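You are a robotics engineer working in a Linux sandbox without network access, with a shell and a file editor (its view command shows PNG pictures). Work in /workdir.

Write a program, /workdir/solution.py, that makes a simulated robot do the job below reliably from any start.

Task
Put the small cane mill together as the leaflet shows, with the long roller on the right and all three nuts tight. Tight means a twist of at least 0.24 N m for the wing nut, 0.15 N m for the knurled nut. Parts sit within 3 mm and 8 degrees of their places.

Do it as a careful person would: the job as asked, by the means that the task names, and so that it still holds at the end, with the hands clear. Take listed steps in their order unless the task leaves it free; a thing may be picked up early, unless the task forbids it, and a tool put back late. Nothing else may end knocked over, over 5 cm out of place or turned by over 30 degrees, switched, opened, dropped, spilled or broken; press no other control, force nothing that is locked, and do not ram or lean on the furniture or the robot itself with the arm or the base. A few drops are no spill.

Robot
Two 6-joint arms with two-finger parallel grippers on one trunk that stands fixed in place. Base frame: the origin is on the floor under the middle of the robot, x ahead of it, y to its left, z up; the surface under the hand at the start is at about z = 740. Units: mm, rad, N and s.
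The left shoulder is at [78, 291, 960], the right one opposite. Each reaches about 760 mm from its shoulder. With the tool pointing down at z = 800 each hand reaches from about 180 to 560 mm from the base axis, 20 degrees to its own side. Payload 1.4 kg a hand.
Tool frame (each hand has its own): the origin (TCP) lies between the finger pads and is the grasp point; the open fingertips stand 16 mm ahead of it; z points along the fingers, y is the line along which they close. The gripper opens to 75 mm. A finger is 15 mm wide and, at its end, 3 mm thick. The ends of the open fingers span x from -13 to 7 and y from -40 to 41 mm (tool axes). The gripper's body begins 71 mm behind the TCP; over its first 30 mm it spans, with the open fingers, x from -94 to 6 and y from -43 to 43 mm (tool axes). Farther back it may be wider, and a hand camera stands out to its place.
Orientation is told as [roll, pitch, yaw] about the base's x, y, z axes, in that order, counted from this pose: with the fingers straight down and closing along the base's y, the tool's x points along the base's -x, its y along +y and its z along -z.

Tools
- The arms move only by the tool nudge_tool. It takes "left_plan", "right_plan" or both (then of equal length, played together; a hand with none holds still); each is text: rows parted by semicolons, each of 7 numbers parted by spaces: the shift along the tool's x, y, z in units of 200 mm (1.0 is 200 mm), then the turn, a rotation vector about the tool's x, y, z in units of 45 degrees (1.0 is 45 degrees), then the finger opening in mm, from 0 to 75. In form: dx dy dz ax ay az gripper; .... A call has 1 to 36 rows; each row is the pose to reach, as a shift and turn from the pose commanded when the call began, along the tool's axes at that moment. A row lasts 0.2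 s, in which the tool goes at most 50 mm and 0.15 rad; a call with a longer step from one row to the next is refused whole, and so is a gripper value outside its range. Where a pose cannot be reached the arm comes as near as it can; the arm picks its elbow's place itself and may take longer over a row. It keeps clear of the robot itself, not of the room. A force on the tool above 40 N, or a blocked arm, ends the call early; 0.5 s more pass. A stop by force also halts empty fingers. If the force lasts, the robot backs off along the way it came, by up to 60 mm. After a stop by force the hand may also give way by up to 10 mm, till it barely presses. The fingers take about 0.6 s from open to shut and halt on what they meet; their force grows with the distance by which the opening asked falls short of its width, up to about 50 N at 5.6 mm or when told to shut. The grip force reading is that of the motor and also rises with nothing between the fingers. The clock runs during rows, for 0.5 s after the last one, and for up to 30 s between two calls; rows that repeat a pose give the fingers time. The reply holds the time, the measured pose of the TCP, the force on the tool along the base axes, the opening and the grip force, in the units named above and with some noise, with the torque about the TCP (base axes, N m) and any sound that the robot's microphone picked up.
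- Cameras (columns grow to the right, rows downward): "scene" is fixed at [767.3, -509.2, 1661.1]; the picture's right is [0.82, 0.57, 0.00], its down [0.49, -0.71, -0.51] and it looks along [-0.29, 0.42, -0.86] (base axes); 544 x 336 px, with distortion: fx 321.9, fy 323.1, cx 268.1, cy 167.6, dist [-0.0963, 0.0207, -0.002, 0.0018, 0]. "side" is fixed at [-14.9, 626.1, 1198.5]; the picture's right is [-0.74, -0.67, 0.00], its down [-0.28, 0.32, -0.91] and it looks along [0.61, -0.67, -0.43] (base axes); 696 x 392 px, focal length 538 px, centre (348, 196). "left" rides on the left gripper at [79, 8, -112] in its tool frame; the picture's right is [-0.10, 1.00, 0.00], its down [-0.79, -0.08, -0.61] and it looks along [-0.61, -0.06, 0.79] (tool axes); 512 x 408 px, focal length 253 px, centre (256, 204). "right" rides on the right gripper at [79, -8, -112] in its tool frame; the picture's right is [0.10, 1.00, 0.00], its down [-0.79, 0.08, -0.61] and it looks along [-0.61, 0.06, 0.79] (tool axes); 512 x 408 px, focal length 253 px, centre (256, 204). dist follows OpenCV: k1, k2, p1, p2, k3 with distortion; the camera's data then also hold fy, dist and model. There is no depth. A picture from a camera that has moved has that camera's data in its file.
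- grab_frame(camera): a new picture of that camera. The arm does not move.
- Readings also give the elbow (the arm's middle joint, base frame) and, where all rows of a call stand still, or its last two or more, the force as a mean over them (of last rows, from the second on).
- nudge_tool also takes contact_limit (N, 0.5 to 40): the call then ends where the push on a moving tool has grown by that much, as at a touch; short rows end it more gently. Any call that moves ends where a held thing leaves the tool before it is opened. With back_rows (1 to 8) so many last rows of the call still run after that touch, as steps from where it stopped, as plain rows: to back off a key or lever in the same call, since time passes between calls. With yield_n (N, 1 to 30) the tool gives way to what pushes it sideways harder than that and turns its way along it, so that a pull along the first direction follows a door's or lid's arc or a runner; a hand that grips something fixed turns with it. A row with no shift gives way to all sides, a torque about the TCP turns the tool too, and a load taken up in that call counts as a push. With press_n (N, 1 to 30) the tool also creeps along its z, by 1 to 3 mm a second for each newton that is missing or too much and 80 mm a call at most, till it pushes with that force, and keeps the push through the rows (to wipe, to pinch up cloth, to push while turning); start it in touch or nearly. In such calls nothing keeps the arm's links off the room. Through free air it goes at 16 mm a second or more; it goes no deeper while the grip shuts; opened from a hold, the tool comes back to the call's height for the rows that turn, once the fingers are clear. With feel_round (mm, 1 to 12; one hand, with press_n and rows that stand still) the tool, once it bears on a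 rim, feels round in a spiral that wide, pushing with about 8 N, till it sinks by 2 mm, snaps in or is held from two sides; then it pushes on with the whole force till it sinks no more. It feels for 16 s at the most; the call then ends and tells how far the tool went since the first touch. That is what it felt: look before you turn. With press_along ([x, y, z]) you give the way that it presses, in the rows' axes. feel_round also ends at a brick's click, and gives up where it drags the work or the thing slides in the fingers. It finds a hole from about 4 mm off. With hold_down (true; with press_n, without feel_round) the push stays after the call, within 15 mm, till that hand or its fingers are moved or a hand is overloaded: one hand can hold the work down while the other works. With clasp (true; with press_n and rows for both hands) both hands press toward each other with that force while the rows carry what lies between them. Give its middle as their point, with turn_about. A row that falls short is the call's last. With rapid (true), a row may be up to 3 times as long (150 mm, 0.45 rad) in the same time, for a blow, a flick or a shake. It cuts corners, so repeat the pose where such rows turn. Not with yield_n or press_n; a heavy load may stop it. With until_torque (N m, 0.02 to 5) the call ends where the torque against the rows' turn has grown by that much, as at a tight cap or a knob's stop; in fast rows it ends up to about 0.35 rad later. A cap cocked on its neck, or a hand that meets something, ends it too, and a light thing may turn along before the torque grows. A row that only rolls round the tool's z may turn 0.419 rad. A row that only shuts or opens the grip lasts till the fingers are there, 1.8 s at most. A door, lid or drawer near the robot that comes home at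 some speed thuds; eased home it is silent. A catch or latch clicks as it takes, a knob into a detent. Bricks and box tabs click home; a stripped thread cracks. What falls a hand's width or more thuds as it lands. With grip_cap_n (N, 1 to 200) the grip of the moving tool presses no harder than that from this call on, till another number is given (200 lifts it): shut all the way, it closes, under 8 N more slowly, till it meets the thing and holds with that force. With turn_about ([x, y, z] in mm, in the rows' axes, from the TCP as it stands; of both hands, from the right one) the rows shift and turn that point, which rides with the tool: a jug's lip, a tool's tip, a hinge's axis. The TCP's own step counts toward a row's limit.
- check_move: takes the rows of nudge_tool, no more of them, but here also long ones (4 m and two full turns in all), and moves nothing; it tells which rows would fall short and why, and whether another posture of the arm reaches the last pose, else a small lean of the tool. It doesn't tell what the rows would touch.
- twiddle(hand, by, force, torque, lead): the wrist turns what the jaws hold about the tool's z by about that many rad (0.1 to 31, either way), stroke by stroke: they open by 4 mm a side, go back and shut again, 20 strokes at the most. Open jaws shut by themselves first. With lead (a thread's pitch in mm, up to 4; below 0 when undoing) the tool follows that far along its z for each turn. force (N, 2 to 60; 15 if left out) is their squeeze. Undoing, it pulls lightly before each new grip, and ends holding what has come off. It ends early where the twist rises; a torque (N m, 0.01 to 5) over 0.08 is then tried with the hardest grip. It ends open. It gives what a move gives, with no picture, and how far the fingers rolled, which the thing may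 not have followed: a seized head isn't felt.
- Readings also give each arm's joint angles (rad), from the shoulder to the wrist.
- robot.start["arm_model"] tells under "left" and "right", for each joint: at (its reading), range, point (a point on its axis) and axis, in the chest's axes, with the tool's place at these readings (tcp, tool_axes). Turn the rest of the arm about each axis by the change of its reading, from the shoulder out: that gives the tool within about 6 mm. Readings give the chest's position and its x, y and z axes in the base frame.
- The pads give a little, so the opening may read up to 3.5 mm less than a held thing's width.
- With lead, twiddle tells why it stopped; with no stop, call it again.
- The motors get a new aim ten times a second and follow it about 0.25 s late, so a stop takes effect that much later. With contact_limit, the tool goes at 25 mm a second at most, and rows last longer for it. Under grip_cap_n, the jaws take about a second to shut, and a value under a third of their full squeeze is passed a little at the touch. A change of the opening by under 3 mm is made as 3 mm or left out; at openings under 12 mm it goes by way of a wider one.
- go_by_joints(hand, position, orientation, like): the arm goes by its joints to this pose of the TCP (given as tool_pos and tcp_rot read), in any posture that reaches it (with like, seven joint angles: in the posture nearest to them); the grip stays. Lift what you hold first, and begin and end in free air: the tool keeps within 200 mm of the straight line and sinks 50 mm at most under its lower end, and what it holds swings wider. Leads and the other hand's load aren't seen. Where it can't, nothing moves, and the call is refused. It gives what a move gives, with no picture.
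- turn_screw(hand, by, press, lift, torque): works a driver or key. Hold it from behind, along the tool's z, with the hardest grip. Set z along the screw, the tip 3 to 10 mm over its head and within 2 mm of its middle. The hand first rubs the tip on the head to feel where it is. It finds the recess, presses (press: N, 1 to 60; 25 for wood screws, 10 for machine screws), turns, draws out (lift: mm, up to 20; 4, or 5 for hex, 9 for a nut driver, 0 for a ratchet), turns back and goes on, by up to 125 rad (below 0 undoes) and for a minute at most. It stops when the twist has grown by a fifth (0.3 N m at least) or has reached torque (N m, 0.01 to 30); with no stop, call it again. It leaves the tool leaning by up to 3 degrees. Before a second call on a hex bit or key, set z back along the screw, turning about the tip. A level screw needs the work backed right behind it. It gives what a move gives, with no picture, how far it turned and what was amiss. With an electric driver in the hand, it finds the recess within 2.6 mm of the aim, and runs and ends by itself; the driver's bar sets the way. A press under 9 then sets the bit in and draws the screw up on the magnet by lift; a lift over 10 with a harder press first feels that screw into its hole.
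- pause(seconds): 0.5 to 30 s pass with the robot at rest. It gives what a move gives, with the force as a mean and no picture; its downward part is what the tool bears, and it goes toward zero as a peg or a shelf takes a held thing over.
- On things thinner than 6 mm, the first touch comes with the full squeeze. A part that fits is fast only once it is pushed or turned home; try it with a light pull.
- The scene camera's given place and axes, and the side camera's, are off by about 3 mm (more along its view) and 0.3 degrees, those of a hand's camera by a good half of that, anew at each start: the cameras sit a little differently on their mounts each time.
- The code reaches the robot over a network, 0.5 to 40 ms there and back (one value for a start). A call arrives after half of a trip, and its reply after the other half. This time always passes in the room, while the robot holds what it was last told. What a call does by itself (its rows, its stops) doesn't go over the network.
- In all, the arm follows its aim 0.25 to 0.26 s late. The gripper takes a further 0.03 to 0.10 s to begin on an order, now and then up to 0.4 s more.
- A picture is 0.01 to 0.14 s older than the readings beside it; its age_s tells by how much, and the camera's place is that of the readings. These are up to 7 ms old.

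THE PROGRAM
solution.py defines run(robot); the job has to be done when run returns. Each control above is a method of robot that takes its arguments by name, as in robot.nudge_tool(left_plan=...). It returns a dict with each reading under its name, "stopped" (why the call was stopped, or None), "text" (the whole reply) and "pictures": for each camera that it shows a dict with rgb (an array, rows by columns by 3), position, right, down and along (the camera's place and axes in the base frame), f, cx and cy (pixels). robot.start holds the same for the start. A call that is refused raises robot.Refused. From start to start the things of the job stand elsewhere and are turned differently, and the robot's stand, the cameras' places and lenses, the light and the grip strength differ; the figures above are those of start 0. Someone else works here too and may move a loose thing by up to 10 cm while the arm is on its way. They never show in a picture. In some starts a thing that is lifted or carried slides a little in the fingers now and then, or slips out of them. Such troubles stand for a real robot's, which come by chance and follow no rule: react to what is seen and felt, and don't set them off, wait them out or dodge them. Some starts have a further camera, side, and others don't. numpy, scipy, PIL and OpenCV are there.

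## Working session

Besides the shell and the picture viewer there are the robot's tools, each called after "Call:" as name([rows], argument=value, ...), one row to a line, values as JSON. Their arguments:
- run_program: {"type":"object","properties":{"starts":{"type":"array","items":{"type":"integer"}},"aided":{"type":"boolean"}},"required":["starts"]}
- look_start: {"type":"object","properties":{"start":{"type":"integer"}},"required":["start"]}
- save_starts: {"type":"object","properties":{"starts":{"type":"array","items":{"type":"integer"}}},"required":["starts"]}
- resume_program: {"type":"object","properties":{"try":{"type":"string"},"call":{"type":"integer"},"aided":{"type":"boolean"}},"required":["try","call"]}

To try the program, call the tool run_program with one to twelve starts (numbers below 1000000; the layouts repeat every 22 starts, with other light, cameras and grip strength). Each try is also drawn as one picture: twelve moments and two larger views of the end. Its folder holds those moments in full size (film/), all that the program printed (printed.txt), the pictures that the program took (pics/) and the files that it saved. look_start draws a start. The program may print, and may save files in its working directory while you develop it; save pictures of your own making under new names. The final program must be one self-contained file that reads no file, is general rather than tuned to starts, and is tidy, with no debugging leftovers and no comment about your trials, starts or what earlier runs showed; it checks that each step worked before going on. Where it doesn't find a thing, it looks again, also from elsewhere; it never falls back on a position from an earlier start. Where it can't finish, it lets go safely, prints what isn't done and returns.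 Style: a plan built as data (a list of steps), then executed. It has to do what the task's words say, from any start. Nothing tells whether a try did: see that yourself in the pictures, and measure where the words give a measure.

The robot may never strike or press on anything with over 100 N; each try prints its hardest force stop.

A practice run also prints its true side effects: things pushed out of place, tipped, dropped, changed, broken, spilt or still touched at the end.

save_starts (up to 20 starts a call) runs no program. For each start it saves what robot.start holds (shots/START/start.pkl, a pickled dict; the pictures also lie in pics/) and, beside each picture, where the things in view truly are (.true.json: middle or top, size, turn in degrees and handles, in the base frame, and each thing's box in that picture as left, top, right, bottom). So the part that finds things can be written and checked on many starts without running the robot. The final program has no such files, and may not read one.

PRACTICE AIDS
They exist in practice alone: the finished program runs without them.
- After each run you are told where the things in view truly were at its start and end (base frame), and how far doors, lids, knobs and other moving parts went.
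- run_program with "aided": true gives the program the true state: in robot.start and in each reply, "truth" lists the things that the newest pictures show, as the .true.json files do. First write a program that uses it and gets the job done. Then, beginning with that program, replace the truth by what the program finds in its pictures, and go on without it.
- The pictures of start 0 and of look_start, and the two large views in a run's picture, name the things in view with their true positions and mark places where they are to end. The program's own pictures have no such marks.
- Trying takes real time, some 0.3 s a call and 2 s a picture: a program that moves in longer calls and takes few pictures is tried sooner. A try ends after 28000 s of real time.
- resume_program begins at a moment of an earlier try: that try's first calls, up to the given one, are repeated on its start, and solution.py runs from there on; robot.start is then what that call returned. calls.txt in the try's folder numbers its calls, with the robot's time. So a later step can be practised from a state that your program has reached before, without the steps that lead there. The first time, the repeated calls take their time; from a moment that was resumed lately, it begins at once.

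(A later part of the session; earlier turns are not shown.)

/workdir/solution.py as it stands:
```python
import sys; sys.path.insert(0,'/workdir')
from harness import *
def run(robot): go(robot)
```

```bash
cd /workdir && cat src/75_grips.py src/80_handling.py src/95_plan.py
```

```text
# ------------------------------------------------------------------------------------- grips

# Where the fingertips go on a thing, the tool's headings that come to the same there, the width that
# the fingers meet and how far that may vary, and the least tilt that keeps the hand off the rest of it.
Grip = namedtuple('Grip', 'point headings width leeway tilt', defaults=[3.5, 0])
ROUND, SQUARE = tuple(np.arange(24) * 15 * DEG), tuple(np.arange(4) * QUARTER)
GRIPS = {
    'strainer': [Grip((0, 0, 17), ROUND, 28.6)],
    'bush': [Grip((0, 0, 16.3), ROUND, 25.2)],
    'short roller': [Grip((0, 0, 88), SQUARE, 8.2)],
    'long roller': [Grip((0, 0, 92), SQUARE, 8.2)],
    'plate': [Grip((0, 0, 2.5), SQUARE[::2], 32)],
    'wing nut': [Grip((0, 0, 4), SQUARE[::2], 15.5)],
    'gear': [Grip((0, 0, 12), SQUARE, 17)],
    'crank': [Grip((42, 0, 4), (0,), 11, tilt=20 * DEG), Grip((42, 0, 4), (np.pi,), 11)],
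    'knurled nut': [Grip((0, 0, 4), ROUND, 25)],
}
KNOB_GRIPS = [Grip((102.1, 0, 28), (heading,), 22.4) for heading in ROUND]
# These will do for moving a thing on the table, but are not exact enough for fitting it.
ROUGH_GRIPS = {'crank': KNOB_GRIPS, 'gear': [Grip((0, 0, 12), ROUND, 21, 7)]}
WEIGHTS = {'short roller': 5.5, 'long roller': 5.6, 'plate': 4.0, 'crank': 1.3, 'gear': 0.8, 'bush': 0.4}
GAPE = 18
Hold = namedtuple('Hold', 'arm grip tilt')
Carry = namedtuple('Carry', 'cost arm grip tilt tool goal', defaults=[None] * 5)


class Place:
    """The ways to hold a thing that stands at one of these poses, and what each costs."""

    def __init__(self, world, thing, poses, grips, care=1, rise=40):
        self.rooms = {(arm, width): Room(world, arm, width + GAPE, thing, alone=True)
                      for arm in world.arms for width in {grip.width for grip in grips}}
        self.options, self.chosen, self.pose = {}, {}, poses[0]
        for arm, grip, S in itertools.product(world.arms, grips, poses):
            point = apply(S, grip.point)
            headings = [yaw_of(S) + turn for turn in grip.headings if np.cos(yaw_of(S) + turn - bearing(arm, point)) > -0.2]
            for heading, tilt in itertools.product(headings, np.arange(grip.tilt, 71 * DEG, 5 * DEG)):
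                T = grip_pose(point, heading, tilt)
                failures = sum(tried.arm is arm and abs(tried.tilt - tilt) < 8 * DEG for tried in world.tried)
                cost = care * max(strain(arm, T), strain(arm, shifted(T, rise * UP))) + 0.5 * failures ** 2
                if cost < np.inf:
                    self.options.setdefault(Hold(arm, grip, tilt), []).append((cost, T))

    def least(self, hold):
        return min(cost for cost, _ in self.options[hold])

    def best(self, hold):
        """The cost, with the room round the hand counted in, and the tool's pose."""
        if hold not in self.chosen:
            self.chosen[hold] = cheapest(self.options[hold], self.rooms[hold.arm, hold.grip.width].crowding)
        return self.chosen[hold]


def plan_carry(start, end):
    """The best way to carry a thing from one place to another; the tool's pose is in the thing's axes."""
    def extra(hold):
        return sum(place.best(hold)[0] - place.least(hold) for place in (start, end))

    cost, hold = cheapest([(((hold.tilt - 0.4) / 0.4) ** 2 + start.least(hold) + end.least(hold), hold)
                           for hold in start.options if hold in end.options], extra)
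    if hold is None:
        return Carry(np.inf)
    tool = inverse(start.pose) @ start.best(hold)[1]
    return Carry(cost, *hold, tool, end.best(hold)[1] @ inverse(tool))


def plan_hold(place):
    """The best way to hold a thing where it is."""
    carry = plan_carry(place, place)
    if not carry.arm:
        raise Trouble('no hand can get at it')
    return carry


def free_spots(world, thing):
    """Poses on the table with room round the thing, the handiest first."""
    room = Room(world, world.left, ignore=thing, alone=True)
    spots = [flat_pose(x, y, TABLE, yaw) @ flat_pose(-thing.shape.centre[0])
             for x in range(340, 560, 50) for y in range(-420, 421, 60) for yaw in yaws(thing.kind, 30 * DEG)]

    def remoteness(T):
        middle = apply(T, thing.shape.centre)
        reach = min(np.linalg.norm((middle - arm.linkage.foot)[:2]) for arm in world.arms)
        return abs(reach - 390) + 0.3 * np.linalg.norm(middle - thing.position)

    return (T for T in sorted(spots, key=remoteness) if room.gap(thing.shape, T) > 30)


def plan_relay(world, thing, end, bound):
    """The first leg of a carry by way of the table, if both legs together cost less than the bound."""
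    grips = GRIPS[thing.kind] + ROUGH_GRIPS.get(thing.kind, [])
    start, best = Place(world, thing, [upright(thing.pose)], grips), None
    for count, T in enumerate(free_spots(world, thing)):
        if best and bound < 4 + count / 6:
            break
        onward = plan_carry(Place(world, thing, [T], GRIPS[thing.kind]), end).cost
        leg = onward < bound and plan_carry(start, Place(world, thing, [T], grips))
        if leg and leg.cost + onward < bound:
            best, bound = leg, leg.cost + onward
    return best


Sweep = namedtuple('Sweep', 'arm first last tilt')
NUT_GAPE = {'wing nut': 54, 'knurled nut': 44}


def nut_hold(world, seat, heading, tilt):
    """The fingertips go low on the nut, but stay clear of what lies under it."""
    height = (seat.tight + np.clip(world.on_mill(world.fitted[seat])[2, 3], seat.tight, seat.place[2])) / 2 + 6
    return grip_pose(apply(world.mill.pose, (*seat.place[:2], height)), heading, tilt)


def plan_sweep(world, seat, arms):
    """The arm, tilt and run of headings with which a nut is best turned."""
    options, nut = [], world.fitted[seat]
    for arm, tilt in itertools.product(arms, np.array([26, 32, 38, 46, 54]) * DEG):
        room = Room(world, arm, NUT_GAPE[nut.kind], nut, alone=not world.steadying)
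        headings = bearing(arm, nut.position) + np.arange(60, -61, -5) * DEG
        tools = [nut_hold(world, seat, heading, tilt) for heading in headings]
        free = [strain(arm, T) < 2.2 and (room.gaps(T)[0] > [0, 0, 12, 12]).all() for T in tools]
        for usable, run in itertools.groupby(zip(free, headings), lambda pair: pair[0]):
            run = [heading for _, heading in run]
            if usable and len(run) > 6:
                options.append((run[0] - run[-1] - 1.5 * abs(tilt - 32 * DEG), Sweep(arm, run[0], run[-1], tilt)))
    if not options:
        raise Trouble(f'no hand can turn the {nut.kind}')
    return max(options, key=lambda option: option[0])[1]


# ---------------------------------------------------------------------------------- handling

VIEWS = [
    [(470, -90), (430, -330), (620, -300), (470, 90), (430, 300), (620, 220)],
    [(330, -150), (600, -60), (600, -460), (380, -460), (330, 130), (640, 60), (570, 380), (350, 400)],
]


def survey(world, rounds, done):
    """Looks over the table, one round of points after another, until that has done what was wanted."""
    for points in rounds:
        views = []
        for x, y in points:
            arm = world.arms[int(y < 0)]
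            park(world, arm.partner)
            if overlook(world, arm, np.array([x, y, TABLE])):
                picture = world.shoot(arm)
                if world.things or world.find_mill(picture):
                    views.append((picture, world.mill.pose))
        if views:
            world.search([picture.carry(world.mill.pose @ inverse(then)) for picture, then in views])
        if done():
            return True
    return False


def find(world, kind):
    """Looks for a lost thing, first where it was last and then all over the table."""
    def found():
        return bool(world.loose(kind))

    places = [thing.position[:2] for thing in world.lost if thing.kind == kind and thing.position.any()]
    near = [[place + step for step in steps] for place in places for steps in ([(0, 0)], [(-70, 0), (50, -80), (50, 80)])]
    if not found() and not survey(world, near + VIEWS, found):
        raise Trouble(f'the {kind} is nowhere to be seen')


def tool_on(thing, carry, rise=0):
    """The tool's pose for a grip on a standing thing, or so much above that."""
    level = upright(thing.pose)
    return shifted(level @ carry.tool, apply(thing.pose, carry.grip.point) - apply(level, carry.grip.point) + rise * UP)


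def clearance(thing, point):
    """How far the fingertips must rise from this point of a thing to be well above it."""
    skin = thing.shape.skin
    return skin[np.linalg.norm((skin - point)[:, :2], axis=1) < 30, 2].max() - point[2] + 16


def confirm(world, arm, thing, settled=True):
    if not world.look(arm, thing, settled) and not world.look(arm, thing, False):
        if thing.parent is None:
            world.lose(thing)
        raise Trouble(f'the {thing.kind} is not where it was')


def inspect(world, thing, carry):
    """Takes a close look at a thing from well above."""
    park(world, carry.arm.partner)
    travel(world, carry.arm, tool_on(thing, carry, clearance(thing, carry.grip.point) + 30), 75)
    confirm(world, carry.arm, thing, False)


def reach(world, thing, carry, opening):
    """Brings the open fingers exactly to the grip's point."""
    arm, point = carry.arm, carry.grip.point
    park(world, arm.partner)
    travel(world, arm, tool_on(thing, carry, clearance(thing, point)), opening)
    confirm(world, arm, thing)
    arm.glide(tool_on(thing, carry, 16))
    for tolerance in (1.3, 1.6, 2, 2.5, 3, 3.5):
        arm.ease(tool_on(thing, carry))
        confirm(world, arm, thing)
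        if np.linalg.norm(apply(arm.pose, NIB) - apply(thing.pose, point)) < tolerance:
            return
    raise Trouble(f'the fingers do not get to the {thing.kind}')


def grasp(world, thing, carry):
    arm, grip = carry.arm, carry.grip
    reach(world, thing, carry, grip.width + GAPE + 4)
    arm.set_grip(0)
    if abs(arm.opening - grip.width) > grip.leeway:
        raise Trouble(f'the fingers shut to {arm.opening:.0f} mm on the {thing.kind}')


def take(world, thing, carry):
    arm = carry.arm
    grasp(world, thing, carry)
    world.look(arm, thing)
    arm.held, arm.width, arm.origin = thing, arm.opening, upright(thing.pose)
    thing.hand_to(arm, [0.1] * 3 + [0.004] * 3)
    arm.bear(WEIGHTS.get(thing.kind, 0.1))
    arm.lift(35)
    check_held(world, arm, False)


def check_held(world, arm, settled=True):
    if arm.opening < arm.width / 2:
        raise Trouble(f'the {arm.held.kind} has slipped out of the fingers')
    if not world.look(arm, arm.held, settled) and not world.look(arm, arm.held, False):
        raise Trouble(f'the {arm.held.kind} does not show in the fingers')


def let_go(world, arm, parent, T, sigmas):
    """Opens the fingers on a thing that now stands at this pose, and rises clear of it."""
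    thing = arm.held
    point = apply(inverse(thing.local), NIB)
    arm.bear(0)
    arm.release(arm.width + GAPE)
    arm.held = None
    world.admit(thing, parent, T, sigmas)
    arm.lift(clearance(thing, point) + 4)


def set_down(world, arm, T):
    """Stands the held thing at this pose in the room; a roller goes back into its hole."""
    thing = arm.held
    rim = 14 * ('roller' in thing.kind)

    def tool(rise):
        return shifted(T, rise * UP) @ inverse(thing.local)

    travel(world, arm, tool(rim + 25))
    check_held(world, arm, False)
    for _ in range(1 + 2 * bool(rim)):
        arm.ease(tool(rim + 5))
    arm.dip(thing.position[2] - T[2, 3] + 4, thing.position)
    let_go(world, arm, None, flat_pose(*thing.position[:2], T[2, 3], yaw_of(thing.pose)), standing())
    confirm(world, arm, thing, False)


def fetch(world, kind, goals, rise):
    """Takes up a thing in a grip that suits one of the goals on the mill and the way down to it; returns the hand and that goal."""
    def places(thing):
        return (Place(world, thing, [upright(thing.pose)], GRIPS[kind]),
                Place(world, thing, [world.mill.pose @ goal for goal in goals], GRIPS[kind], 2, rise))

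    def first_sight(thing):
        carry = plan_carry(*places(thing))
        if not carry.arm:
            start = Place(world, thing, [upright(thing.pose)], GRIPS[kind] + ROUGH_GRIPS.get(kind, []))
            carry = plan_carry(start, start)._replace(cost=1e3)
        return carry, thing

    find(world, kind)
    carry, thing = min(map(first_sight, world.loose(kind)), key=lambda option: option[0].cost if option[0].arm else np.inf)
    if not carry.arm:
        raise Trouble(f'no hand reaches the {kind}')
    inspect(world, thing, carry)
    for relays_left in (2, 1, 0):
        start, end = places(thing)
        carry = plan_carry(start, end)
        leg = relays_left and carry.cost > 8 and 'roller' not in kind and plan_relay(world, thing, end, carry.cost - 4)
        if not leg:
            break
        take(world, thing, leg)
        set_down(world, leg.arm, upright(leg.goal))
    if not carry.arm:
        raise Trouble(f'no hand can carry the {kind} to its place')
    goal = inverse(world.mill.pose) @ carry.goal
    world.tried.append(carry)
    take(world, thing, carry)
    return carry.arm, flat_pose(*goals[0][:3, 3], yaw_of(goal))


# -------------------------------------------------------------------------------------- plan

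def take_stock(world):
    for arm in world.arms:
        arm.jump(arm.posture(parking(arm)))
    survey(world, VIEWS + VIEWS[:1], lambda: not world.lost)
    if not world.things:
        raise Trouble('the mill is nowhere to be seen')


def clear_hands(world):
    for arm in world.arms:
        park(world, arm)


def withdraw(world, arm):
    """Takes an empty hand away, or puts back what it holds."""
    if arm.held and arm.opening < arm.width / 2:
        world.lose(arm.held)
        arm.held = None
        arm.bear(0)
    if arm.held:
        arm.relax()
        if arm.held.position[2] < TABLE + 180:
            arm.lift(45)
        set_down(world, arm, arm.origin)
    elif arm is not world.steadying and not parked(arm):
        arm.release(max(arm.grip, arm.opening + GAPE * (arm.grip == 0)))
    park(world, arm)


def recover(world):
    """After a trouble, frees both hands, the wider open one first; tells whether that worked."""
    arms = sorted(world.arms, key=lambda arm: -arm.grip)
    return any(all([attempt(world, withdraw, arm) for arm in arms]) for _ in range(3))


STRAINER = Seat('strainer', (-60, 0, 39.6), 48.2, Insertion.lower)
LEFT_BUSH = Seat('bush', (0, 24, 40.6), 51.3, Insertion.press)
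RIGHT_BUSH = Seat('bush', (0, -24, 40.6), 51.3, Insertion.press)
SHORT_ROLLER = Seat('short roller', (0, 24, 47), 61, Insertion.land, -30 * DEG)
LONG_ROLLER = Seat('long roller', (0, -24, 47), 61, Insertion.land, 45 * DEG)
PLATE = Seat('plate', (0, 0, 118.2), 174, Insertion.lower, QUARTER)
LEFT_WING_NUT = Seat('wing nut', (0, 85.1, 136), 142.7, Insertion.lower, tight=128.7)
RIGHT_WING_NUT = Seat('wing nut', (0, -85.1, 136), 142.7, Insertion.lower, tight=128.7)
LEFT_GEAR = Seat('gear', (0, 24, 129.8), 149, Insertion.lower, SHORT_ROLLER.yaw, SHORT_ROLLER)
RIGHT_GEAR = Seat('gear', (0, -24, 129.8), 174, Insertion.lower, LONG_ROLLER.yaw, LONG_ROLLER)
CRANK = Seat('crank', (0, -24, 148.4), 174, Insertion.lower, LONG_ROLLER.yaw, LONG_ROLLER)
KNURLED_NUT = Seat('knurled nut', (0, -24, 168.6), 174, Insertion.lower, tight=162.8)

# The torques are wrist readings, which include about 0.17 N m of the joints' own friction.
Step = namedtuple('Step', 'name action details', defaults=[()])
PLAN = [
    Step('find the mill and its parts', take_stock),
    Step('put the strainer into the spout', fit_part, [STRAINER]),
    Step('press in the left bush', fit_part, [LEFT_BUSH]),
    Step('see that the left bush is home', push_home, [LEFT_BUSH]),
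    Step('press in the right bush', fit_part, [RIGHT_BUSH]),
    Step('see that the right bush is home', push_home, [RIGHT_BUSH]),
    Step('stand the short roller on the left', fit_part, [SHORT_ROLLER]),
    Step('see that the short roller is upright', straighten, [SHORT_ROLLER]),
    Step('stand the long roller on the right', fit_part, [LONG_ROLLER]),
    Step('see that the long roller is upright', straighten, [LONG_ROLLER]),
    Step('lay the bridge plate on', fit_part, [PLATE]),
    Step('put the left wing nut on', fit_part, [LEFT_WING_NUT]),
    Step('tighten the left wing nut', tighten, [LEFT_WING_NUT, 0.7]),
    Step('put the right wing nut on', fit_part, [RIGHT_WING_NUT]),
    Step('tighten the right wing nut', tighten, [RIGHT_WING_NUT, 0.7]),
    Step('put the left gear on', fit_part, [LEFT_GEAR]),
    Step('put the right gear on', fit_part, [RIGHT_GEAR]),
    Step('put the crank on', fit_part, [CRANK]),
    Step('put the knurled nut on', fit_part, [KNURLED_NUT]),
    Step('hold the crank', hold_crank, [CRANK, KNURLED_NUT]),
    Step('tighten the knurled nut', tighten, [KNURLED_NUT, 0.58]),
    Step('let go of the crank', free_crank),
    Step('turn the crank as the leaflet shows it', turn_crank, [CRANK, KNURLED_NUT, 15 * DEG]),
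    Step('take the hands away', clear_hands),
]
ATTEMPTS = 5


def attempt(world, action, *details):
    """Tells whether the action went through."""
    try:
        action(world, *details)
        return True
    except (Trouble, world.robot.Refused) as trouble:
        print(f'  {trouble}')
        return False


def carry_out(world, step):
    world.tried = []
    for _ in range(ATTEMPTS):
        if attempt(world, step.action, *step.details):
            return True
        if not recover(world):
            break
    return False


def give_up(world):
    attempt(world, free_crank)
    recover(world)


def run(robot):
    world = World(robot, [step.details[0].kind for step in PLAN if step.action is fit_part])
    for number, step in enumerate(PLAN):
        print(step.name)
        if not carry_out(world, step):
            give_up(world)
            print('Not done: ' + '; '.join(step.name for step in PLAN[number:]))
            return
    print('The mill is put together.')
```

```bash
cd /workdir && cat src/85_fitting.py src/90_nuts.py
```

```text
# ----------------------------------------------------------------------------------- fitting

# Where a part goes, in the mill's axes: its place, the height at which it first meets what takes
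# it, the way to put it in, its yaw (None for any), the seat of the roller whose square it sits on,
# and for a nut the height at which it is tight.
Seat = namedtuple('Seat', 'kind place rim way yaw shaft tight', defaults=[None] * 3)
SEATED = 1.6
PUSH = Grip((0, 0, 26), ROUND, 0)


class Insertion:
    """Brings a held thing to the entry of its seat, with the other hand's camera watching from the side."""

    def __init__(self, world, arm, seat, goal):
        self.world, self.arm, self.seat, self.goal = world, arm, seat, goal
        self.thing, self.watcher = arm.held, None

    def target(self, height):
        return self.world.mill.pose @ shifted(self.goal, (height - self.goal[2, 3]) * UP)

    def tool(self, height):
        return self.target(height) @ inverse(self.thing.local)

    def height(self):
        return self.world.on_mill(self.thing)[2, 3]

    def look(self, settled=True):
        check_held(self.world, self.arm, settled)
        if self.watcher:
            self.world.look(self.watcher, self.thing)

    def approach(self):
        world, arm, rim = self.world, self.arm, self.seat.rim
        low = self.tool(rim + 10)
        travel(world, arm, arm.true_pose(raised(arm, arm.posture(low), low[2, 3] + 16)))
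        check_held(world, arm, False)
        arm.ease(self.tool(rim + 10))
        if watch(world, arm.partner, self.target(rim)[:3, 3], rim + 10 - self.goal[2, 3]):
            self.watcher = arm.partner
        self.look()

    def miss(self):
        """By how much the thing would miss its entry if the shoulder alone lowered it."""
        off = self.thing.position - self.target(self.seat.rim)[:3, 3]
        return np.linalg.norm(off - off[2] * self.arm.swoop(self.thing.position)[0])

    def aim(self):
        """Comes down again and again until the arm happens to rest right over the entry."""
        for tolerance in np.linspace(0.55, 1.3, 12):
            self.arm.ease(shifted(self.tool(self.seat.rim), 4 * self.arm.swoop(self.thing.position)[0]))
            if self.miss() < tolerance + 0.2:
                self.look()
                if self.miss() < tolerance:
                    return

    def wiggle(self):
        """Presses lightly and works the thing to and fro."""
        centre = self.target(self.height())[:3, 3]
        square = self.seat.shaft is not None
        poses = [shifted(swung(self.tool(self.height()), centre, square * 0.16 * np.sin(angle / 3)),
                         2.2 * np.sin(angle / 6) * rot_z(angle)[0]) for angle in np.linspace(0, 6 * np.pi, 31)]
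        self.arm.drag(poses, 4)

    def sinks_to(self, height):
        """Goes straight down, with a wiggle where it catches; tells whether it got there."""
        start = self.height()
        self.arm.drag([self.tool(each) for each in np.linspace(start, height - 1.5, int(abs(start - height) / 3) + 3)])
        if self.height() > height + 3:
            self.wiggle()
        return self.height() < height + 3

    def enter(self, depth):
        self.arm.dip(max(2, self.height() - self.seat.rim + depth), self.thing.position)

    def off_centre(self):
        return np.linalg.norm((self.world.on_mill(self.thing) - self.goal)[:2, 3])

    # The three ways to put a thing in; each tells whether it may now be let go.

    def lower(self):
        """All the way down, for what fits loosely."""
        rim, bottom = self.seat.rim, self.goal[2, 3]
        self.enter(6)
        if not all(map(self.sinks_to, np.linspace(rim, bottom, int((rim - bottom) / 13) + 2)[1:])):
            return False
        for force in (5, 10):
            self.arm.press(force, self.thing.position)
            self.look(False)
            if self.height() < bottom + SEATED and self.off_centre() < 3 and lean_of(self.world.on_mill(self.thing)) < 6 * DEG:
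                return True
        return False

    def press(self):
        """With a firm push, for what fits tightly."""
        self.enter(6)
        self.look()
        if self.off_centre() > 1.5:
            return False
        for force in (30, 36):
            self.arm.press(force, self.thing.position)
            self.look(False)
            if self.height() < self.goal[2, 3] + 1:
                break
        return self.height() < self.seat.rim - 4

    def land(self):
        """Upright and softly, with no push, for a roller: it would lever its bush askew or jump out of it."""
        bottom = self.goal[2, 3]
        self.enter(6)
        if not self.sinks_to(bottom + 6):
            return False
        self.look()
        for depth in (1, 3):
            self.arm.drag([self.tool(each) for each in np.linspace(self.height(), bottom - depth, 8)])
            if self.height() < bottom + 1:
                break
        return self.height() < bottom + 3

    def run(self):
        self.approach()
        for _ in range(4):
            self.aim()
            if self.seat.way(self):
                return
            self.arm.relax()
            self.arm.lift(self.seat.rim + 12 - self.height())
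            self.look(False)
        raise Trouble(f'the {self.thing.kind} does not go in')


def goals_for(world, seat):
    """The poses on the mill at which a part would sit right."""
    if seat.yaw is None:
        return [flat_pose(*seat.place, yaw) for yaw in yaws(seat.kind, 15 * DEG)]
    turn = wrap(yaw_of(world.on_mill(world.fitted[seat.shaft])) - seat.yaw, QUARTER) if seat.shaft else 0
    return [flat_pose(*seat.place, seat.yaw + turn)]


def examine(world, arm, seat, thing):
    """Finds out how a part that this hand has just left sits in its seat."""
    T = flat_pose(*seat.place, yaw_of(world.on_mill(thing)))
    cameras = [arm] + [arm.partner] * (not parked(arm.partner))
    for lean in (0.035, 0.12):
        world.admit(thing, world.mill, T, [0.6, 0.6, 40 * lean, lean, max(lean, 0.1 * (seat.kind == 'crank')), 0.04])
        if world.look(arm, thing) > STANCES[seat.kind].share:
            world.fitted[seat] = thing
            return [world.look(each, thing) for each in cameras[1:]]
        arm.lift(15)
    world.fitted.pop(seat, None)
    world.lose(thing)
    raise Trouble(f'the {seat.kind} does not show in its seat')


def fit_part(world, seat):
    arm, goal = fetch(world, seat.kind, goals_for(world, seat), max(40, seat.rim + 10 - seat.place[2]))
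    thing = arm.held
    Insertion(world, arm, seat, goal).run()
    for other in world.fitted.values():
        world.belief.loosen(other.slot, [0.2, 0.2, 0.1, 0.004, 0.004, 0.03 * (other.kind != 'plate')])
    let_go(world, arm, world.mill, goal, [0.5] * 3 + [0.02] * 3)
    examine(world, arm, seat, thing)


def push_home(world, seat):
    """Pushes a bush down with both fingertips if it stands proud or askew."""
    bush = world.fitted[seat]
    for force in (30, 36):
        T = world.on_mill(bush)
        if T[2, 3] + bush.shape.girth * lean_of(T) < seat.place[2] + 0.8:
            return
        carry = plan_hold(Place(world, bush, [upright(bush.pose)], [PUSH]))
        reach(world, bush, carry, GAPE)
        carry.arm.dip(6, apply(carry.arm.pose, NIB))
        carry.arm.press(force, apply(carry.arm.pose, NIB))
        carry.arm.lift(22)
        examine(world, carry.arm, seat, bush)
    if world.on_mill(bush)[2, 3] > seat.place[2] + 2.5:
        raise Trouble('the bush does not go home')


def straighten(world, seat):
    """Takes a leaning roller by its top and sets it upright, and its bush with it."""
    roller = world.fitted[seat]
    for limit in (1.8, 2.2, 2.6):
        if lean_of(world.on_mill(roller)) < limit * DEG:
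            return
        carry = plan_hold(Place(world, roller, [upright(roller.pose)], GRIPS[seat.kind]))
        arm = carry.arm
        grasp(world, roller, carry)
        goal = world.mill.pose @ flat_pose(*seat.place, yaw_of(world.on_mill(roller))) @ inverse(roller.pose) @ arm.pose
        aim = goal
        for _ in range(3):
            arm.drag([between(arm.pose, aim, share) for share in np.linspace(0, 1, 5)], 12)
            miss = (goal[:3, 3] - arm.position) * [1, 1, 0]
            if np.linalg.norm(miss) < 1:
                break
            aim = shifted(aim, 0.7 * miss)
        arm.release(carry.grip.width + GAPE)
        arm.lift(clearance(roller, carry.grip.point) + 4)
        watch(world, arm.partner, apply(roller.pose, roller.shape.centre))
        examine(world, arm, seat, roller)


# -------------------------------------------------------------------------------------- nuts

PITCH = 1.25
FREE, SNUG = 0.3, 0.42


class Spanner:
    """Turns a nut with the fingers, stroke by stroke."""

    def __init__(self, world, seat):
        self.world, self.seat, self.nut, self.gape = world, seat, world.fitted[seat], NUT_GAPE[seat.kind]
        arms = [arm for arm in world.arms if arm is not world.steadying]
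        self.arm, self.first, self.last, self.tilt = plan_sweep(world, seat, arms)
        self.start = self.first

    def hold(self, heading, rise=0):
        return shifted(nut_hold(self.world, self.seat, heading, self.tilt), rise * UP)

    def look(self):
        self.world.belief.loosen(self.nut.slot, [0.1, 0.1, 0.6, 0.003, 0.003, 0])
        confirm(self.world, self.arm, self.nut, False)

    def come(self):
        """Brings the open fingers over the nut."""
        park(self.world, self.arm.partner)
        travel(self.world, self.arm, self.hold(self.first, 42), self.gape)
        self.look()
        self.arm.glide(self.hold(self.first, 18))

    def square_start(self):
        """The best heading at which the fingers meet a wing nut's hub or else its tips squarely."""
        self.look()
        hub, tips = (self.first - (self.first - yaw_of(self.nut.pose) - turn) % np.pi for turn in (-6 * DEG, 96 * DEG))
        return hub if hub - self.last > min(55 * DEG, tips - self.last + 15 * DEG) else tips

    def back(self, snug=False):
        """Opens the fingers and turns them back round the nut; they would glance off a snug nut's wings if askew."""
        arm, heading = self.arm, heading_of(self.arm.pose)
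        arm.release(self.gape)
        self.start = self.square_start() if snug and self.nut.kind == 'wing nut' else self.first
        headings = np.linspace(heading, self.start, int(abs(self.start - heading) / 0.13) + 2)
        arm.follow([arm.posture(self.hold(each, 8)) for each in headings])

    def take(self, look):
        """Shuts the fingers on the nut, at the beginning of a stroke."""
        for tolerance in (3, 3, 3.5, 4, 4, 4.5, 5):
            self.arm.ease(self.hold(self.start))
            if look:
                self.look()
            if np.linalg.norm(self.arm.position - self.hold(self.start)[:3, 3]) < tolerance:
                self.arm.send([self.arm.aim] * 2, 0)
                if self.arm.opening > 10:
                    return
                self.arm.set_grip(self.gape)
                look = True
        raise Trouble(f'the fingers miss the {self.nut.kind}')

    def turn(self, start, angles, **options):
        """Turns the nut from one angle to another, counted from this pose of the tool; tells whether it was stopped."""
        before, centre = heading_of(self.arm.pose), apply(self.world.mill.pose, self.seat.place)
        steps = np.linspace(*angles, int(abs(angles[1] - angles[0]) / 0.13) + 2)
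        stop = self.arm.drag([swung(start, centre, angle) for angle in steps], 2.5, **options)
        turned = wrap(heading_of(self.arm.pose) - before)
        self.nut.local = self.nut.local @ flat_pose(z=PITCH * turned / (2 * np.pi), yaw=turned)
        return bool(stop)

    def runs_free(self):
        """One quick stroke; tells whether the nut still turned easily."""
        start = self.arm.pose
        return not self.turn(start, (0, self.last - heading_of(start)), until_torque=0.3) and self.arm.moment[2] < SNUG

    def draw_up(self, torque):
        """Turns on in small steps until the torque is reached or the stroke is over; returns the last torque felt.

        If the fingers begin to slide off, the nut counts as snug and no more.
        """
        start, width, felt = self.arm.pose, self.arm.opening, SNUG
        angles = np.arange(0, self.last - heading_of(start), -7 * DEG)
        for step in itertools.takewhile(lambda _: felt < torque, zip(angles, angles[1:])):
            if self.turn(start, step) or self.arm.opening < max(10, width - 1.5):
                return SNUG
            felt = self.arm.moment[2]
        return felt

    def leave(self):
        self.arm.relax()
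        self.arm.set_grip(self.gape)
        self.look()
        self.arm.lift(36)


def tighten(world, seat, torque):
    """Runs a nut down its thread and draws it up until the wrist reads this torque, and does so again in a new grip."""
    spanner, snug, proofs = Spanner(world, seat), False, 0
    spanner.come()
    for stroke in range(int(70 / (spanner.first - spanner.last))):
        spanner.take(stroke % 5 == 0)
        if not snug and spanner.runs_free():
            proofs = 0
        else:
            felt = spanner.draw_up(torque)
            snug, proofs = felt > FREE or not snug, proofs + (felt >= torque)
            if proofs == 2:
                break
        spanner.back(snug)
    else:
        raise Trouble(f'the {seat.kind} does not get tight')
    spanner.leave()
    if world.on_mill(spanner.nut)[2, 3] > seat.tight + SEATED:
        raise Trouble(f'the {seat.kind} is stuck above its seat')


def hold_crank(world, seat, nut_seat):
    """One hand takes the crank by its knob and holds it level, out of the way of the hand that turns the nut."""
    crank, sweep = world.fitted[seat], plan_sweep(world, nut_seat, world.arms)
    place = Place(world, crank, [upright(crank.pose)], KNOB_GRIPS)
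    place.options = {hold: options for hold, options in place.options.items() if hold.arm is not sweep.arm}
    for room, share in itertools.product(place.rooms.values(), (0.2, 0.5, 0.8)):
        heading = sweep.first + share * (sweep.last - sweep.first)
        room.reserve(sweep.arm, NUT_GAPE[nut_seat.kind], nut_hold(world, nut_seat, heading, sweep.tilt))
    carry = plan_hold(place)
    world.belief.loosen(crank.slot, [0.5, 0.5, 0.5, 0.02, 0.03, 0.1])
    grasp(world, crank, carry)
    world.steadying = carry.arm
    world.admit(crank, world.mill, flat_pose(*seat.place[:2], seat.place[2] + 1, yaw_of(world.on_mill(crank))),
                [1, 1, 1, 0.03, 0.03, 0.03])
    carry.arm.glide(tool_on(crank, carry), 3)


def free_crank(world):
    arm, world.steadying = world.steadying, None
    if arm:
        arm.relax()
        arm.set_grip(KNOB_GRIPS[0].width + GAPE)
        arm.lift(48)
        park(world, arm)


def turn_crank(world, seat, nut_seat, yaw):
    """Turns the crank to this yaw by its nut, clockwise only, so that the nut stays tight."""
    crank, spanner = world.fitted[seat], Spanner(world, nut_seat)
    spanner.come()
    for _ in range(4):
        world.belief.loosen(crank.slot, [0.5, 0.5, 0.5, 0.02, 0.02, 0.1])
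        confirm(world, spanner.arm, crank)
        angle = wrap(yaw - yaw_of(world.on_mill(crank)))
        if angle > -4 * DEG:
            break
        spanner.take(True)
        before = heading_of(spanner.arm.pose)
        spanner.turn(spanner.arm.pose, (0, max(angle, spanner.last - before)))
        crank.local = crank.local @ flat_pose(yaw=wrap(heading_of(spanner.arm.pose) - before))
        spanner.back()
    spanner.leave()
```

```bash
cd /workdir && cp mill.py solution.py
```

```text
(no output)
```

Call:
run_program(starts=[18,20])

```text
start 18: the program ran to its end; ended at 2086 s after 1035 calls; force stops 0; side effects: none; picture: runs/054_start18/film.png
truly, at the start (base frame, mm): brass bush middle [540.0, 104.0, 750.0], turned -67.0 degrees; short roller middle [623.0, 198.0, 799.0], turned -78.0 degrees; mill gear middle [668.0, -198.0, 749.0], turned -66.0 degrees; brass bush middle [455.0, 203.0, 750.0], turned -99.0 degrees; long roller middle [639.0, 128.0, 811.0], turned -78.0 degrees; mill gear middle [673.0, -300.0, 749.0], turned -108.0 degrees; bridge plate middle [349.0, 103.0, 757.0], turned -72.0 degrees; mill crank middle [554.0, -306.0, 770.0], turned -106.0 degrees; drain strainer middle [477.0, 138.0, 755.0], turned -54.0 degrees; wing nut middle [385.0, -171.0, 750.0], turned -29.0 degrees; wing nut middle [359.0, -271.0, 750.0], turned -9.0 degrees; knurled nut middle [422.0, -259.0, 747.0], turned -86.0 degrees; bridge rest middle [349.0, 103.0, 746.0], turned -72.0 degrees; drilled block middle [631.0, 163.0, 751.0], turned -78.0 degrees
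truly, at the end (base frame, mm): brass bush middle [534.0, -74.0, 791.0], turned -33.0 degrees; short roller middle [535.0, -26.0, 838.0], turned -105.0 degrees; mill gear middle [534.0, -75.0, 879.0], turned -77.0 degrees; brass bush middle [535.0, -26.0, 791.0], turned -90.0 degrees; long roller middle [534.0, -75.0, 850.0], turned -167.0 degrees; mill gear middle [536.0, -26.0, 880.0], turned -7.0 degrees; bridge plate middle [535.0, -50.0, 863.0], turned -90.0 degrees; mill crank middle [584.0, -61.0, 919.0], turned 16.0 degrees; drain strainer middle [476.0, -51.0, 795.0], turned -75.0 degrees; wing nut middle [535.0, -135.0, 879.0], turned -7.0 degrees; wing nut middle [535.0, 35.0, 879.0], turned 14.0 degrees; knurled nut middle [534.0, -75.0, 910.0], turned -166.0 degrees; bridge rest middle [349.0, 103.0, 746.0], turned -72.0 degrees
find the mill and its parts
put the strainer into the spout
press in the left bush
see that the left bush is home
press in the right bush
see that the right bush is home
stand the short roller on the left
see that the short roller is upright
stand the long roller on the right
see that the long roller is upright
lay the bridge plate on
put the left wing nut on
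  the wing nut is not where it was
tighten the left wing nut
put the right wing nut on
tighten the right wing nut
put the left gear on
put the right gear on
put the crank on
put the knurled nut on
hold the crank
tighten the knurled nut
let go of the crank
turn the crank as the leaflet shows it
take the hands away
The mill is put together.

start 20: the program ran to its end; ended at 2125 s after 1049 calls; force stops 0; side effects: none; picture: runs/054_start20/film.png
truly, at the start (base frame, mm): brass bush middle [433.0, 2.0, 750.0], turned -111.0 degrees; short roller middle [633.0, 212.0, 799.0], turned -70.0 degrees; mill gear middle [667.0, -105.0, 749.0], turned -56.0 degrees; brass bush middle [534.0, 183.0, 750.0], turned -101.0 degrees; long roller middle [657.0, 144.0, 811.0], turned -70.0 degrees; mill gear middle [636.0, -198.0, 749.0], turned -82.0 degrees; bridge plate middle [432.0, 222.0, 757.0], turned -75.0 degrees; mill crank middle [530.0, -252.0, 770.0], turned -84.0 degrees; drain strainer middle [558.0, 267.0, 755.0], turned -79.0 degrees; wing nut middle [403.0, -110.0, 750.0], turned -42.0 degrees; wing nut middle [362.0, -199.0, 750.0], turned 9.0 degrees; knurled nut middle [580.0, -306.0, 747.0], turned -121.0 degrees; bridge rest middle [432.0, 222.0, 746.0], turned -75.0 degrees
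truly, at the end (base frame, mm): brass bush middle [535.0, -26.0, 791.0], turned -36.0 degrees; short roller middle [535.0, -26.0, 838.0], turned -103.0 degrees; mill gear middle [535.0, -74.0, 880.0], turned -75.0 degrees; brass bush middle [534.0, -74.0, 791.0], turned -138.0 degrees; long roller middle [534.0, -74.0, 851.0], turned -165.0 degrees; mill gear middle [535.0, -26.0, 879.0], turned -5.0 degrees; bridge plate middle [534.0, -49.0, 863.0], turned -90.0 degrees; mill crank middle [584.0, -59.0, 919.0], turned 17.0 degrees; drain strainer middle [476.0, -50.0, 795.0], turned -139.0 degrees; wing nut middle [535.0, 35.0, 879.0], turned -45.0 degrees; wing nut middle [535.0, -135.0, 879.0], turned 71.0 degrees; knurled nut middle [535.0, -74.0, 910.0], turned -165.0 degrees; bridge rest middle [432.0, 221.0, 746.0], turned -75.0 degrees
find the mill and its parts
put the strainer into the spout
  the strainer is not where it was
press in the left bush
see that the left bush is home
press in the right bush
see that the right bush is home
stand the short roller on the left
see that the short roller is upright
stand the long roller on the right
see that the long roller is upright
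lay the bridge plate on
put the left wing nut on
tighten the left wing nut
put the right wing nut on
tighten the right wing nut
put the left gear on
put the right gear on
put the crank on
put the knurled nut on
hold the crank
tighten the knurled nut
let go of the crank
turn the crank as the leaflet shows it
take the hands away
The mill is put together.
```

```bash
cd /workdir && cp mill.py old/mill054.py && cat lg.sh && ./lg.sh 53 17 597 680 | cut -c1-170 | head -90
```

```text
#!/bin/bash
# lg.sh RUN START from to
f=$(ls -d runs/$(printf %03d $1)_start$2)/log.txt
awk -v a=$3 -v b=$4 '{n=substr($1,2)+0; if(n>=a&&n<=b) print}' $f | grep -v "stops so far" | grep -v "${5:-zzzz}" | sed -e 's/  */ /g' -e 's/\[ /[/g' -e 's/\. / /g' -e 's/\.\]/]/g' | cut -c1-${W:-190}
#597 1228s glide r moved [0.7 0.1 9.3] F [0.3 -0.1 -1.3] open 54.2
#597 1228s lift r 36.0 moved [0.4 0.1 38.6] F [0.3 -0.1 -1.3] open 54.2
#597 1228s ===== 15 put the left gear on
#599 1234s travel r [632 -273 817] miss [-0 0 0] cpu 0.9 sim 6
#600 1234s look r gear uns OK 0.49/260 mill 0.00 [100.8 -229.4 -0.5] lean 0.6 yaw 62 | err [4.7 2.4 -0.2] tilt 0 yaw -118.0
#600 1234s TAKE gear right cost 2.0 at [640 -277 740] head -28 tilt 40 goal [538 -23 870]
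#602 1236s travel r [632 -272 787] miss [-4 2 -4] cpu 1.0 sim 3
#603 1236s look r gear OK 0.49/260 mill 0.00 [101.4 -230.1 -0.3] lean 0.6 yaw 62 | err [5.3 1.8 0 ] tilt 0 yaw -118.0
#604 1238s glide r moved [2.6 -1 -1.9] F [1 0.4 0.3] open 38.8
#605 1241s ease r miss [1.6 0.1 1.7] [0.1 -0.1 -0.1] trail [-6 0 7 -5 -7 1] w 0.0 q3 1.21
#606 1241s look r gear OK 0.47/260 mill 0.00 [101.4 -230 -0.2] lean 0.5 yaw 62 | err [5.2 1.9 0.1] tilt 0 yaw -118.0
#607 1244s ease r miss [0.3 0.5 0.4] [-0.1 -0.2 0.2] trail [-6 1 6 -3 -8 2] w 0.0 q3 1.22
#608 1244s look r gear OK 0.45/260 mill 0.00 [101.3 -229.9 -0.1] lean 0.4 yaw 62 | err [4.2 2 0.3] tilt 0 yaw -118.0
#609 1246s set_grip r 0.0 moved [0.2 -0.7 0.3] F [-0.8 0.4 0.2] open 35.0
#609 1246s TROUBLE the fingers shut to 35 mm on the gear @ grasp < take < fetch < fit_part
#610 1246s STOPPED stopped in row 1 (right hand): the held thing left the tool; the commanded pose is now the measured one
#613 1249s set_grip r 53.0 moved [-0 0.1 -0 ] F [-0.1 -0.3 0.2] open 52.8
#615 1255s travel r [300 -380 1020] miss [2 -1 1] cpu 0.7 sim 6
#617 1261s travel r [632 -273 817] miss [-3 -1 -2] cpu 0.6 sim 6
#618 1261s look r gear uns OK 0.51/260 mill 0.00 [103.1 -228.3 -0.1] lean 0.7 yaw 62 | err [4 1.5 0.3] tilt 0 yaw -118.0
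#618 1261s TAKE gear right cost 3.0 at [642 -275 740] head -28 tilt 40 goal [538 -24 870]
#620 1264s travel r [634 -271 787] miss [-5 -2 -5] cpu 1.1 sim 3
#621 1264s look r gear OK 0.49/260 mill 0.00 [103.2 -228.4 -0.1] lean 0.7 yaw 62 | err [4.1 1.5 0.3] tilt 0 yaw -118.0
#622 1266s glide r moved [5.1 0.7 1.4] F [4.4 1 0 ] open 38.8
#623 1269s ease r miss [-0.5 -0.5 -0.2] [-0 0.2 -0 ] trail [-6 1 6 -4 -8 2] w 0.0 q3 1.20
#624 1269s look r gear OK 0.45/260 mill 0.00 [103.2 -228.4 -0.1] lean 0.5 yaw 62 | err [4.1 1.4 0.3] tilt 0 yaw -118.0
#625 1272s ease r miss [0.3 0.2 0.6] [-0 -0.1 0.1] trail [-6 1 6 -3 -8 2] w 0.0 q3 1.20
#626 1272s look r gear OK 0.46/260 mill 0.00 [103.2 -228.3 0.1] lean 0.4 yaw 62 | err [4.1 1.5 0.4] tilt 0 yaw -118.0
#627 1273s set_grip r 0.0 moved [1 0 1.2] F [-0.1 0.2 0 ] open 16.4
#628 1273s look r gear OK 0.44/260 mill 0.00 [103.2 -228.3 0.2] lean 0.5 yaw 62 | err [3.1 1.6 0.5] tilt 0 yaw -117.0
#629 1276s glide r moved [-4.3 -0.8 26.5] F [-2.1 -0.6 -2.9] open 16.4
#630 1278s glide r moved [0 0.5 8.4] F [7.6 0.9 -1.9] open 16.4
#630 1278s lift r 35.0 moved [-4.3 -0.3 34.9] F [7.6 0.9 -1.9] open 16.4
#631 1278s look r gear uns OK 0.47/260 mill 0.00 [98.9 -228.4 36 ] lean 2.1 yaw 62 | err [2.9 2.4 1.3] tilt 1 yaw -117.0
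#633 1287s travel r [534 -31 942] miss [-1 -5 -7] cpu 1.1 sim 8
#634 1287s look r gear uns OK 0.47/260 mill 0.56 [-1 17.1 167.5] lean 1.7 yaw 149 | err [2.3 1.5 3 ] tilt 1 yaw -31.0
#635 1290s ease r miss [-1.7 -1.8 -5.2] [-0.3 0.8 0.1] trail [-5 -2 4 -6 -6 4] w 0.9 q3 1.17
#638 1296s look r gear OK 0.45/260 mill 0.51 [-2.9 21.7 154.6] lean 0.6 yaw 150 | err [2.4 0.2 3.2] tilt 1 yaw -30.0
#639 1296s look l gear OK 0.40/260 mill 0.57 [-2 23.4 153.9] lean 0.5 yaw 150 | err [3.3 1.9 2.4] tilt 1 yaw -30.0
#640 1299s ease r miss [-1.8 -0.9 -2.5] [-0.1 0.5 0.1] trail [-5 -2 1 -6 -5 4] w 0.9 q3 1.18
#640 1299s miss 1.90
#641 1302s ease r miss [-0.2 0.3 -1.1] [0 0 0.2] trail [-5 -2 1 -6 -4 5] w 0.9 q3 1.18
#641 1302s miss 0.44
#642 1302s look r gear OK 0.46/260 mill 0.47 [0.4 24.3 151.6] lean 0.0 yaw 150 | err [2.7 2.8 2.1] tilt 1 yaw -30.0
#643 1302s look l gear OK 0.42/260 mill 0.52 [0.3 24.1 151.6] lean 0.1 yaw 150 | err [2.6 2.6 2.1] tilt 1 yaw -30.0
#643 1302s miss 0.03
#644 1304s dip r 8.6 moved [-0.5 -0.5 -8.9] F [-8.4 -3.8 -0.9] open 16.4
#645 1306s drag r moved [-0.4 0.2 -5.8] turn -0 F [0 0.3 1.9] M [-0.11 0.1 0.04] open 16.4
#646 1307s drag r moved [0.9 0.5 -4.6] turn 0 F [2.4 1.3 5 ] M [-0.14 0.09 0.02] open 16.4
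#648 1310s press r 5.0 moved [0.3 -0.3 -1.2] F [-3.1 -1.2 -2.1] open 16.4
#649 1310s look r gear uns OK 0.44/260 mill 0.48 [0.4 24.1 131 ] lean 0.5 yaw 150 | err [3.7 2.6 1.6] tilt 1 yaw -30.0
#650 1310s look l gear OK 0.40/260 mill 0.56 [0.4 24.2 130.9] lean 0.5 yaw 150 | err [3.6 2.6 1.5] tilt 1 yaw -30.0
#652 1314s glide r moved [-0.5 -0.4 20.4] F [-2.7 -1.2 -1.2] open 34.3
#652 1314s lift r 24.2 moved [-0.5 -0.4 20.4] F [-2.7 -1.2 -1.2] open 34.3
#653 1314s look r gear OK 0.46/260 mill 0.50 [0 24 130.9] lean 0.7 yaw 151 | err [3.2 2.5 1.5] tilt 0 yaw -30.0
#654 1314s look l gear OK 0.42/260 mill 0.55 [0.2 24.3 130.8] lean 0.5 yaw 151 | err [3.4 2.8 1.3] tilt 0 yaw -30.0
#654 1314s ===== 16 put the right gear on
#656 1320s travel l [300 380 1020] miss [2 -0 0] cpu 0.4 sim 6
#658 1327s travel r [665 -146 816] miss [-1 -1 0] cpu 1.1 sim 6
#659 1327s look r gear uns OK 0.56/260 mill 0.70 [134.4 -95.1 -0.3] lean 0.6 yaw 88 | err [4.8 -1.2 0 ] tilt 0 yaw -92.0
#659 1327s TAKE gear right cost 2.7 at [673 -142 740] head 43 tilt 45 goal [440 -240 740]
#661 1330s travel r [666 -149 786] miss [-4 -1 -4] cpu 1.1 sim 3
#662 1330s look r gear OK 0.49/260 mill 0.64 [133.9 -93.8 -0.2] lean 0.4 yaw 87 | err [4.3 0.1 0.1] tilt 0 yaw -92.0
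#663 1331s glide r moved [3.9 -0.3 1.3] F [5.4 1.7 0 ] open 42.7
#664 1334s ease r miss [1.4 -0.9 2.6] [0.3 -0.4 -0.3] trail [-3 2 -4 1 -4 3] w 0.0 q3 0.92
#665 1334s look r gear OK 0.46/260 mill 0.67 [133.9 -93.5 -0.3] lean 0.3 yaw 87 | err [4.3 0.4 0 ] tilt 0 yaw -92.0
#666 1338s ease r miss [0.5 0.1 0.3] [-0 -0.2 -0.2] trail [-4 3 -5 3 -5 1] w 0.0 q3 0.92
#667 1338s look r gear OK 0.46/260 mill 0.63 [133.8 -93.4 -0.3] lean 0.3 yaw 87 | err [4.3 0.4 0 ] tilt 0 yaw -93.0
#668 1339s set_grip r 0.0 moved [-0.1 0.3 -0.1] F [-11.4 -1.9 -0.5] open 35.0
#668 1339s TROUBLE the fingers shut to 35 mm on the gear @ grasp < take < fetch < fit_part
#671 1348s travel r [300 -380 1020] miss [3 1 2] cpu 0.8 sim 7
#673 1355s travel r [665 -147 816] miss [-2 -4 -3] cpu 0.8 sim 7
#674 1355s look r gear uns OK 0.55/260 mill 0.69 [133.7 -91.9 -0.2] lean 0.7 yaw 88 | err [4.1 1.9 0.1] tilt 0 yaw -92.0
#674 1355s TAKE gear right cost 2.6 at [672 -139 740] head 43 tilt 45 goal [440 -240 740]
#676 1358s travel r [665 -146 786] miss [-2 -3 -3] cpu 1.1 sim 3
#677 1358s look r gear OK 0.47/260 mill 0.67 [133.9 -91.8 -0.4] lean 0.5 yaw 88 | err [4.4 2 -0.1] tilt 0 yaw -92.0
#678 1360s glide r moved [2.3 1 -5 ] F [0.5 0.3 -0.9] open 43.0
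#679 1363s ease r miss [0.6 0.4 1.5] [-0.1 -0.1 0.1] trail [-4 2 -3 1 -5 2] w 0.0 q3 0.90
#680 1363s look r gear OK 0.45/260 mill 0.69 [134 -92 -0.3] lean 0.4 yaw 88 | err [4.4 1.8 -0 ] tilt 0 yaw -92.0
```

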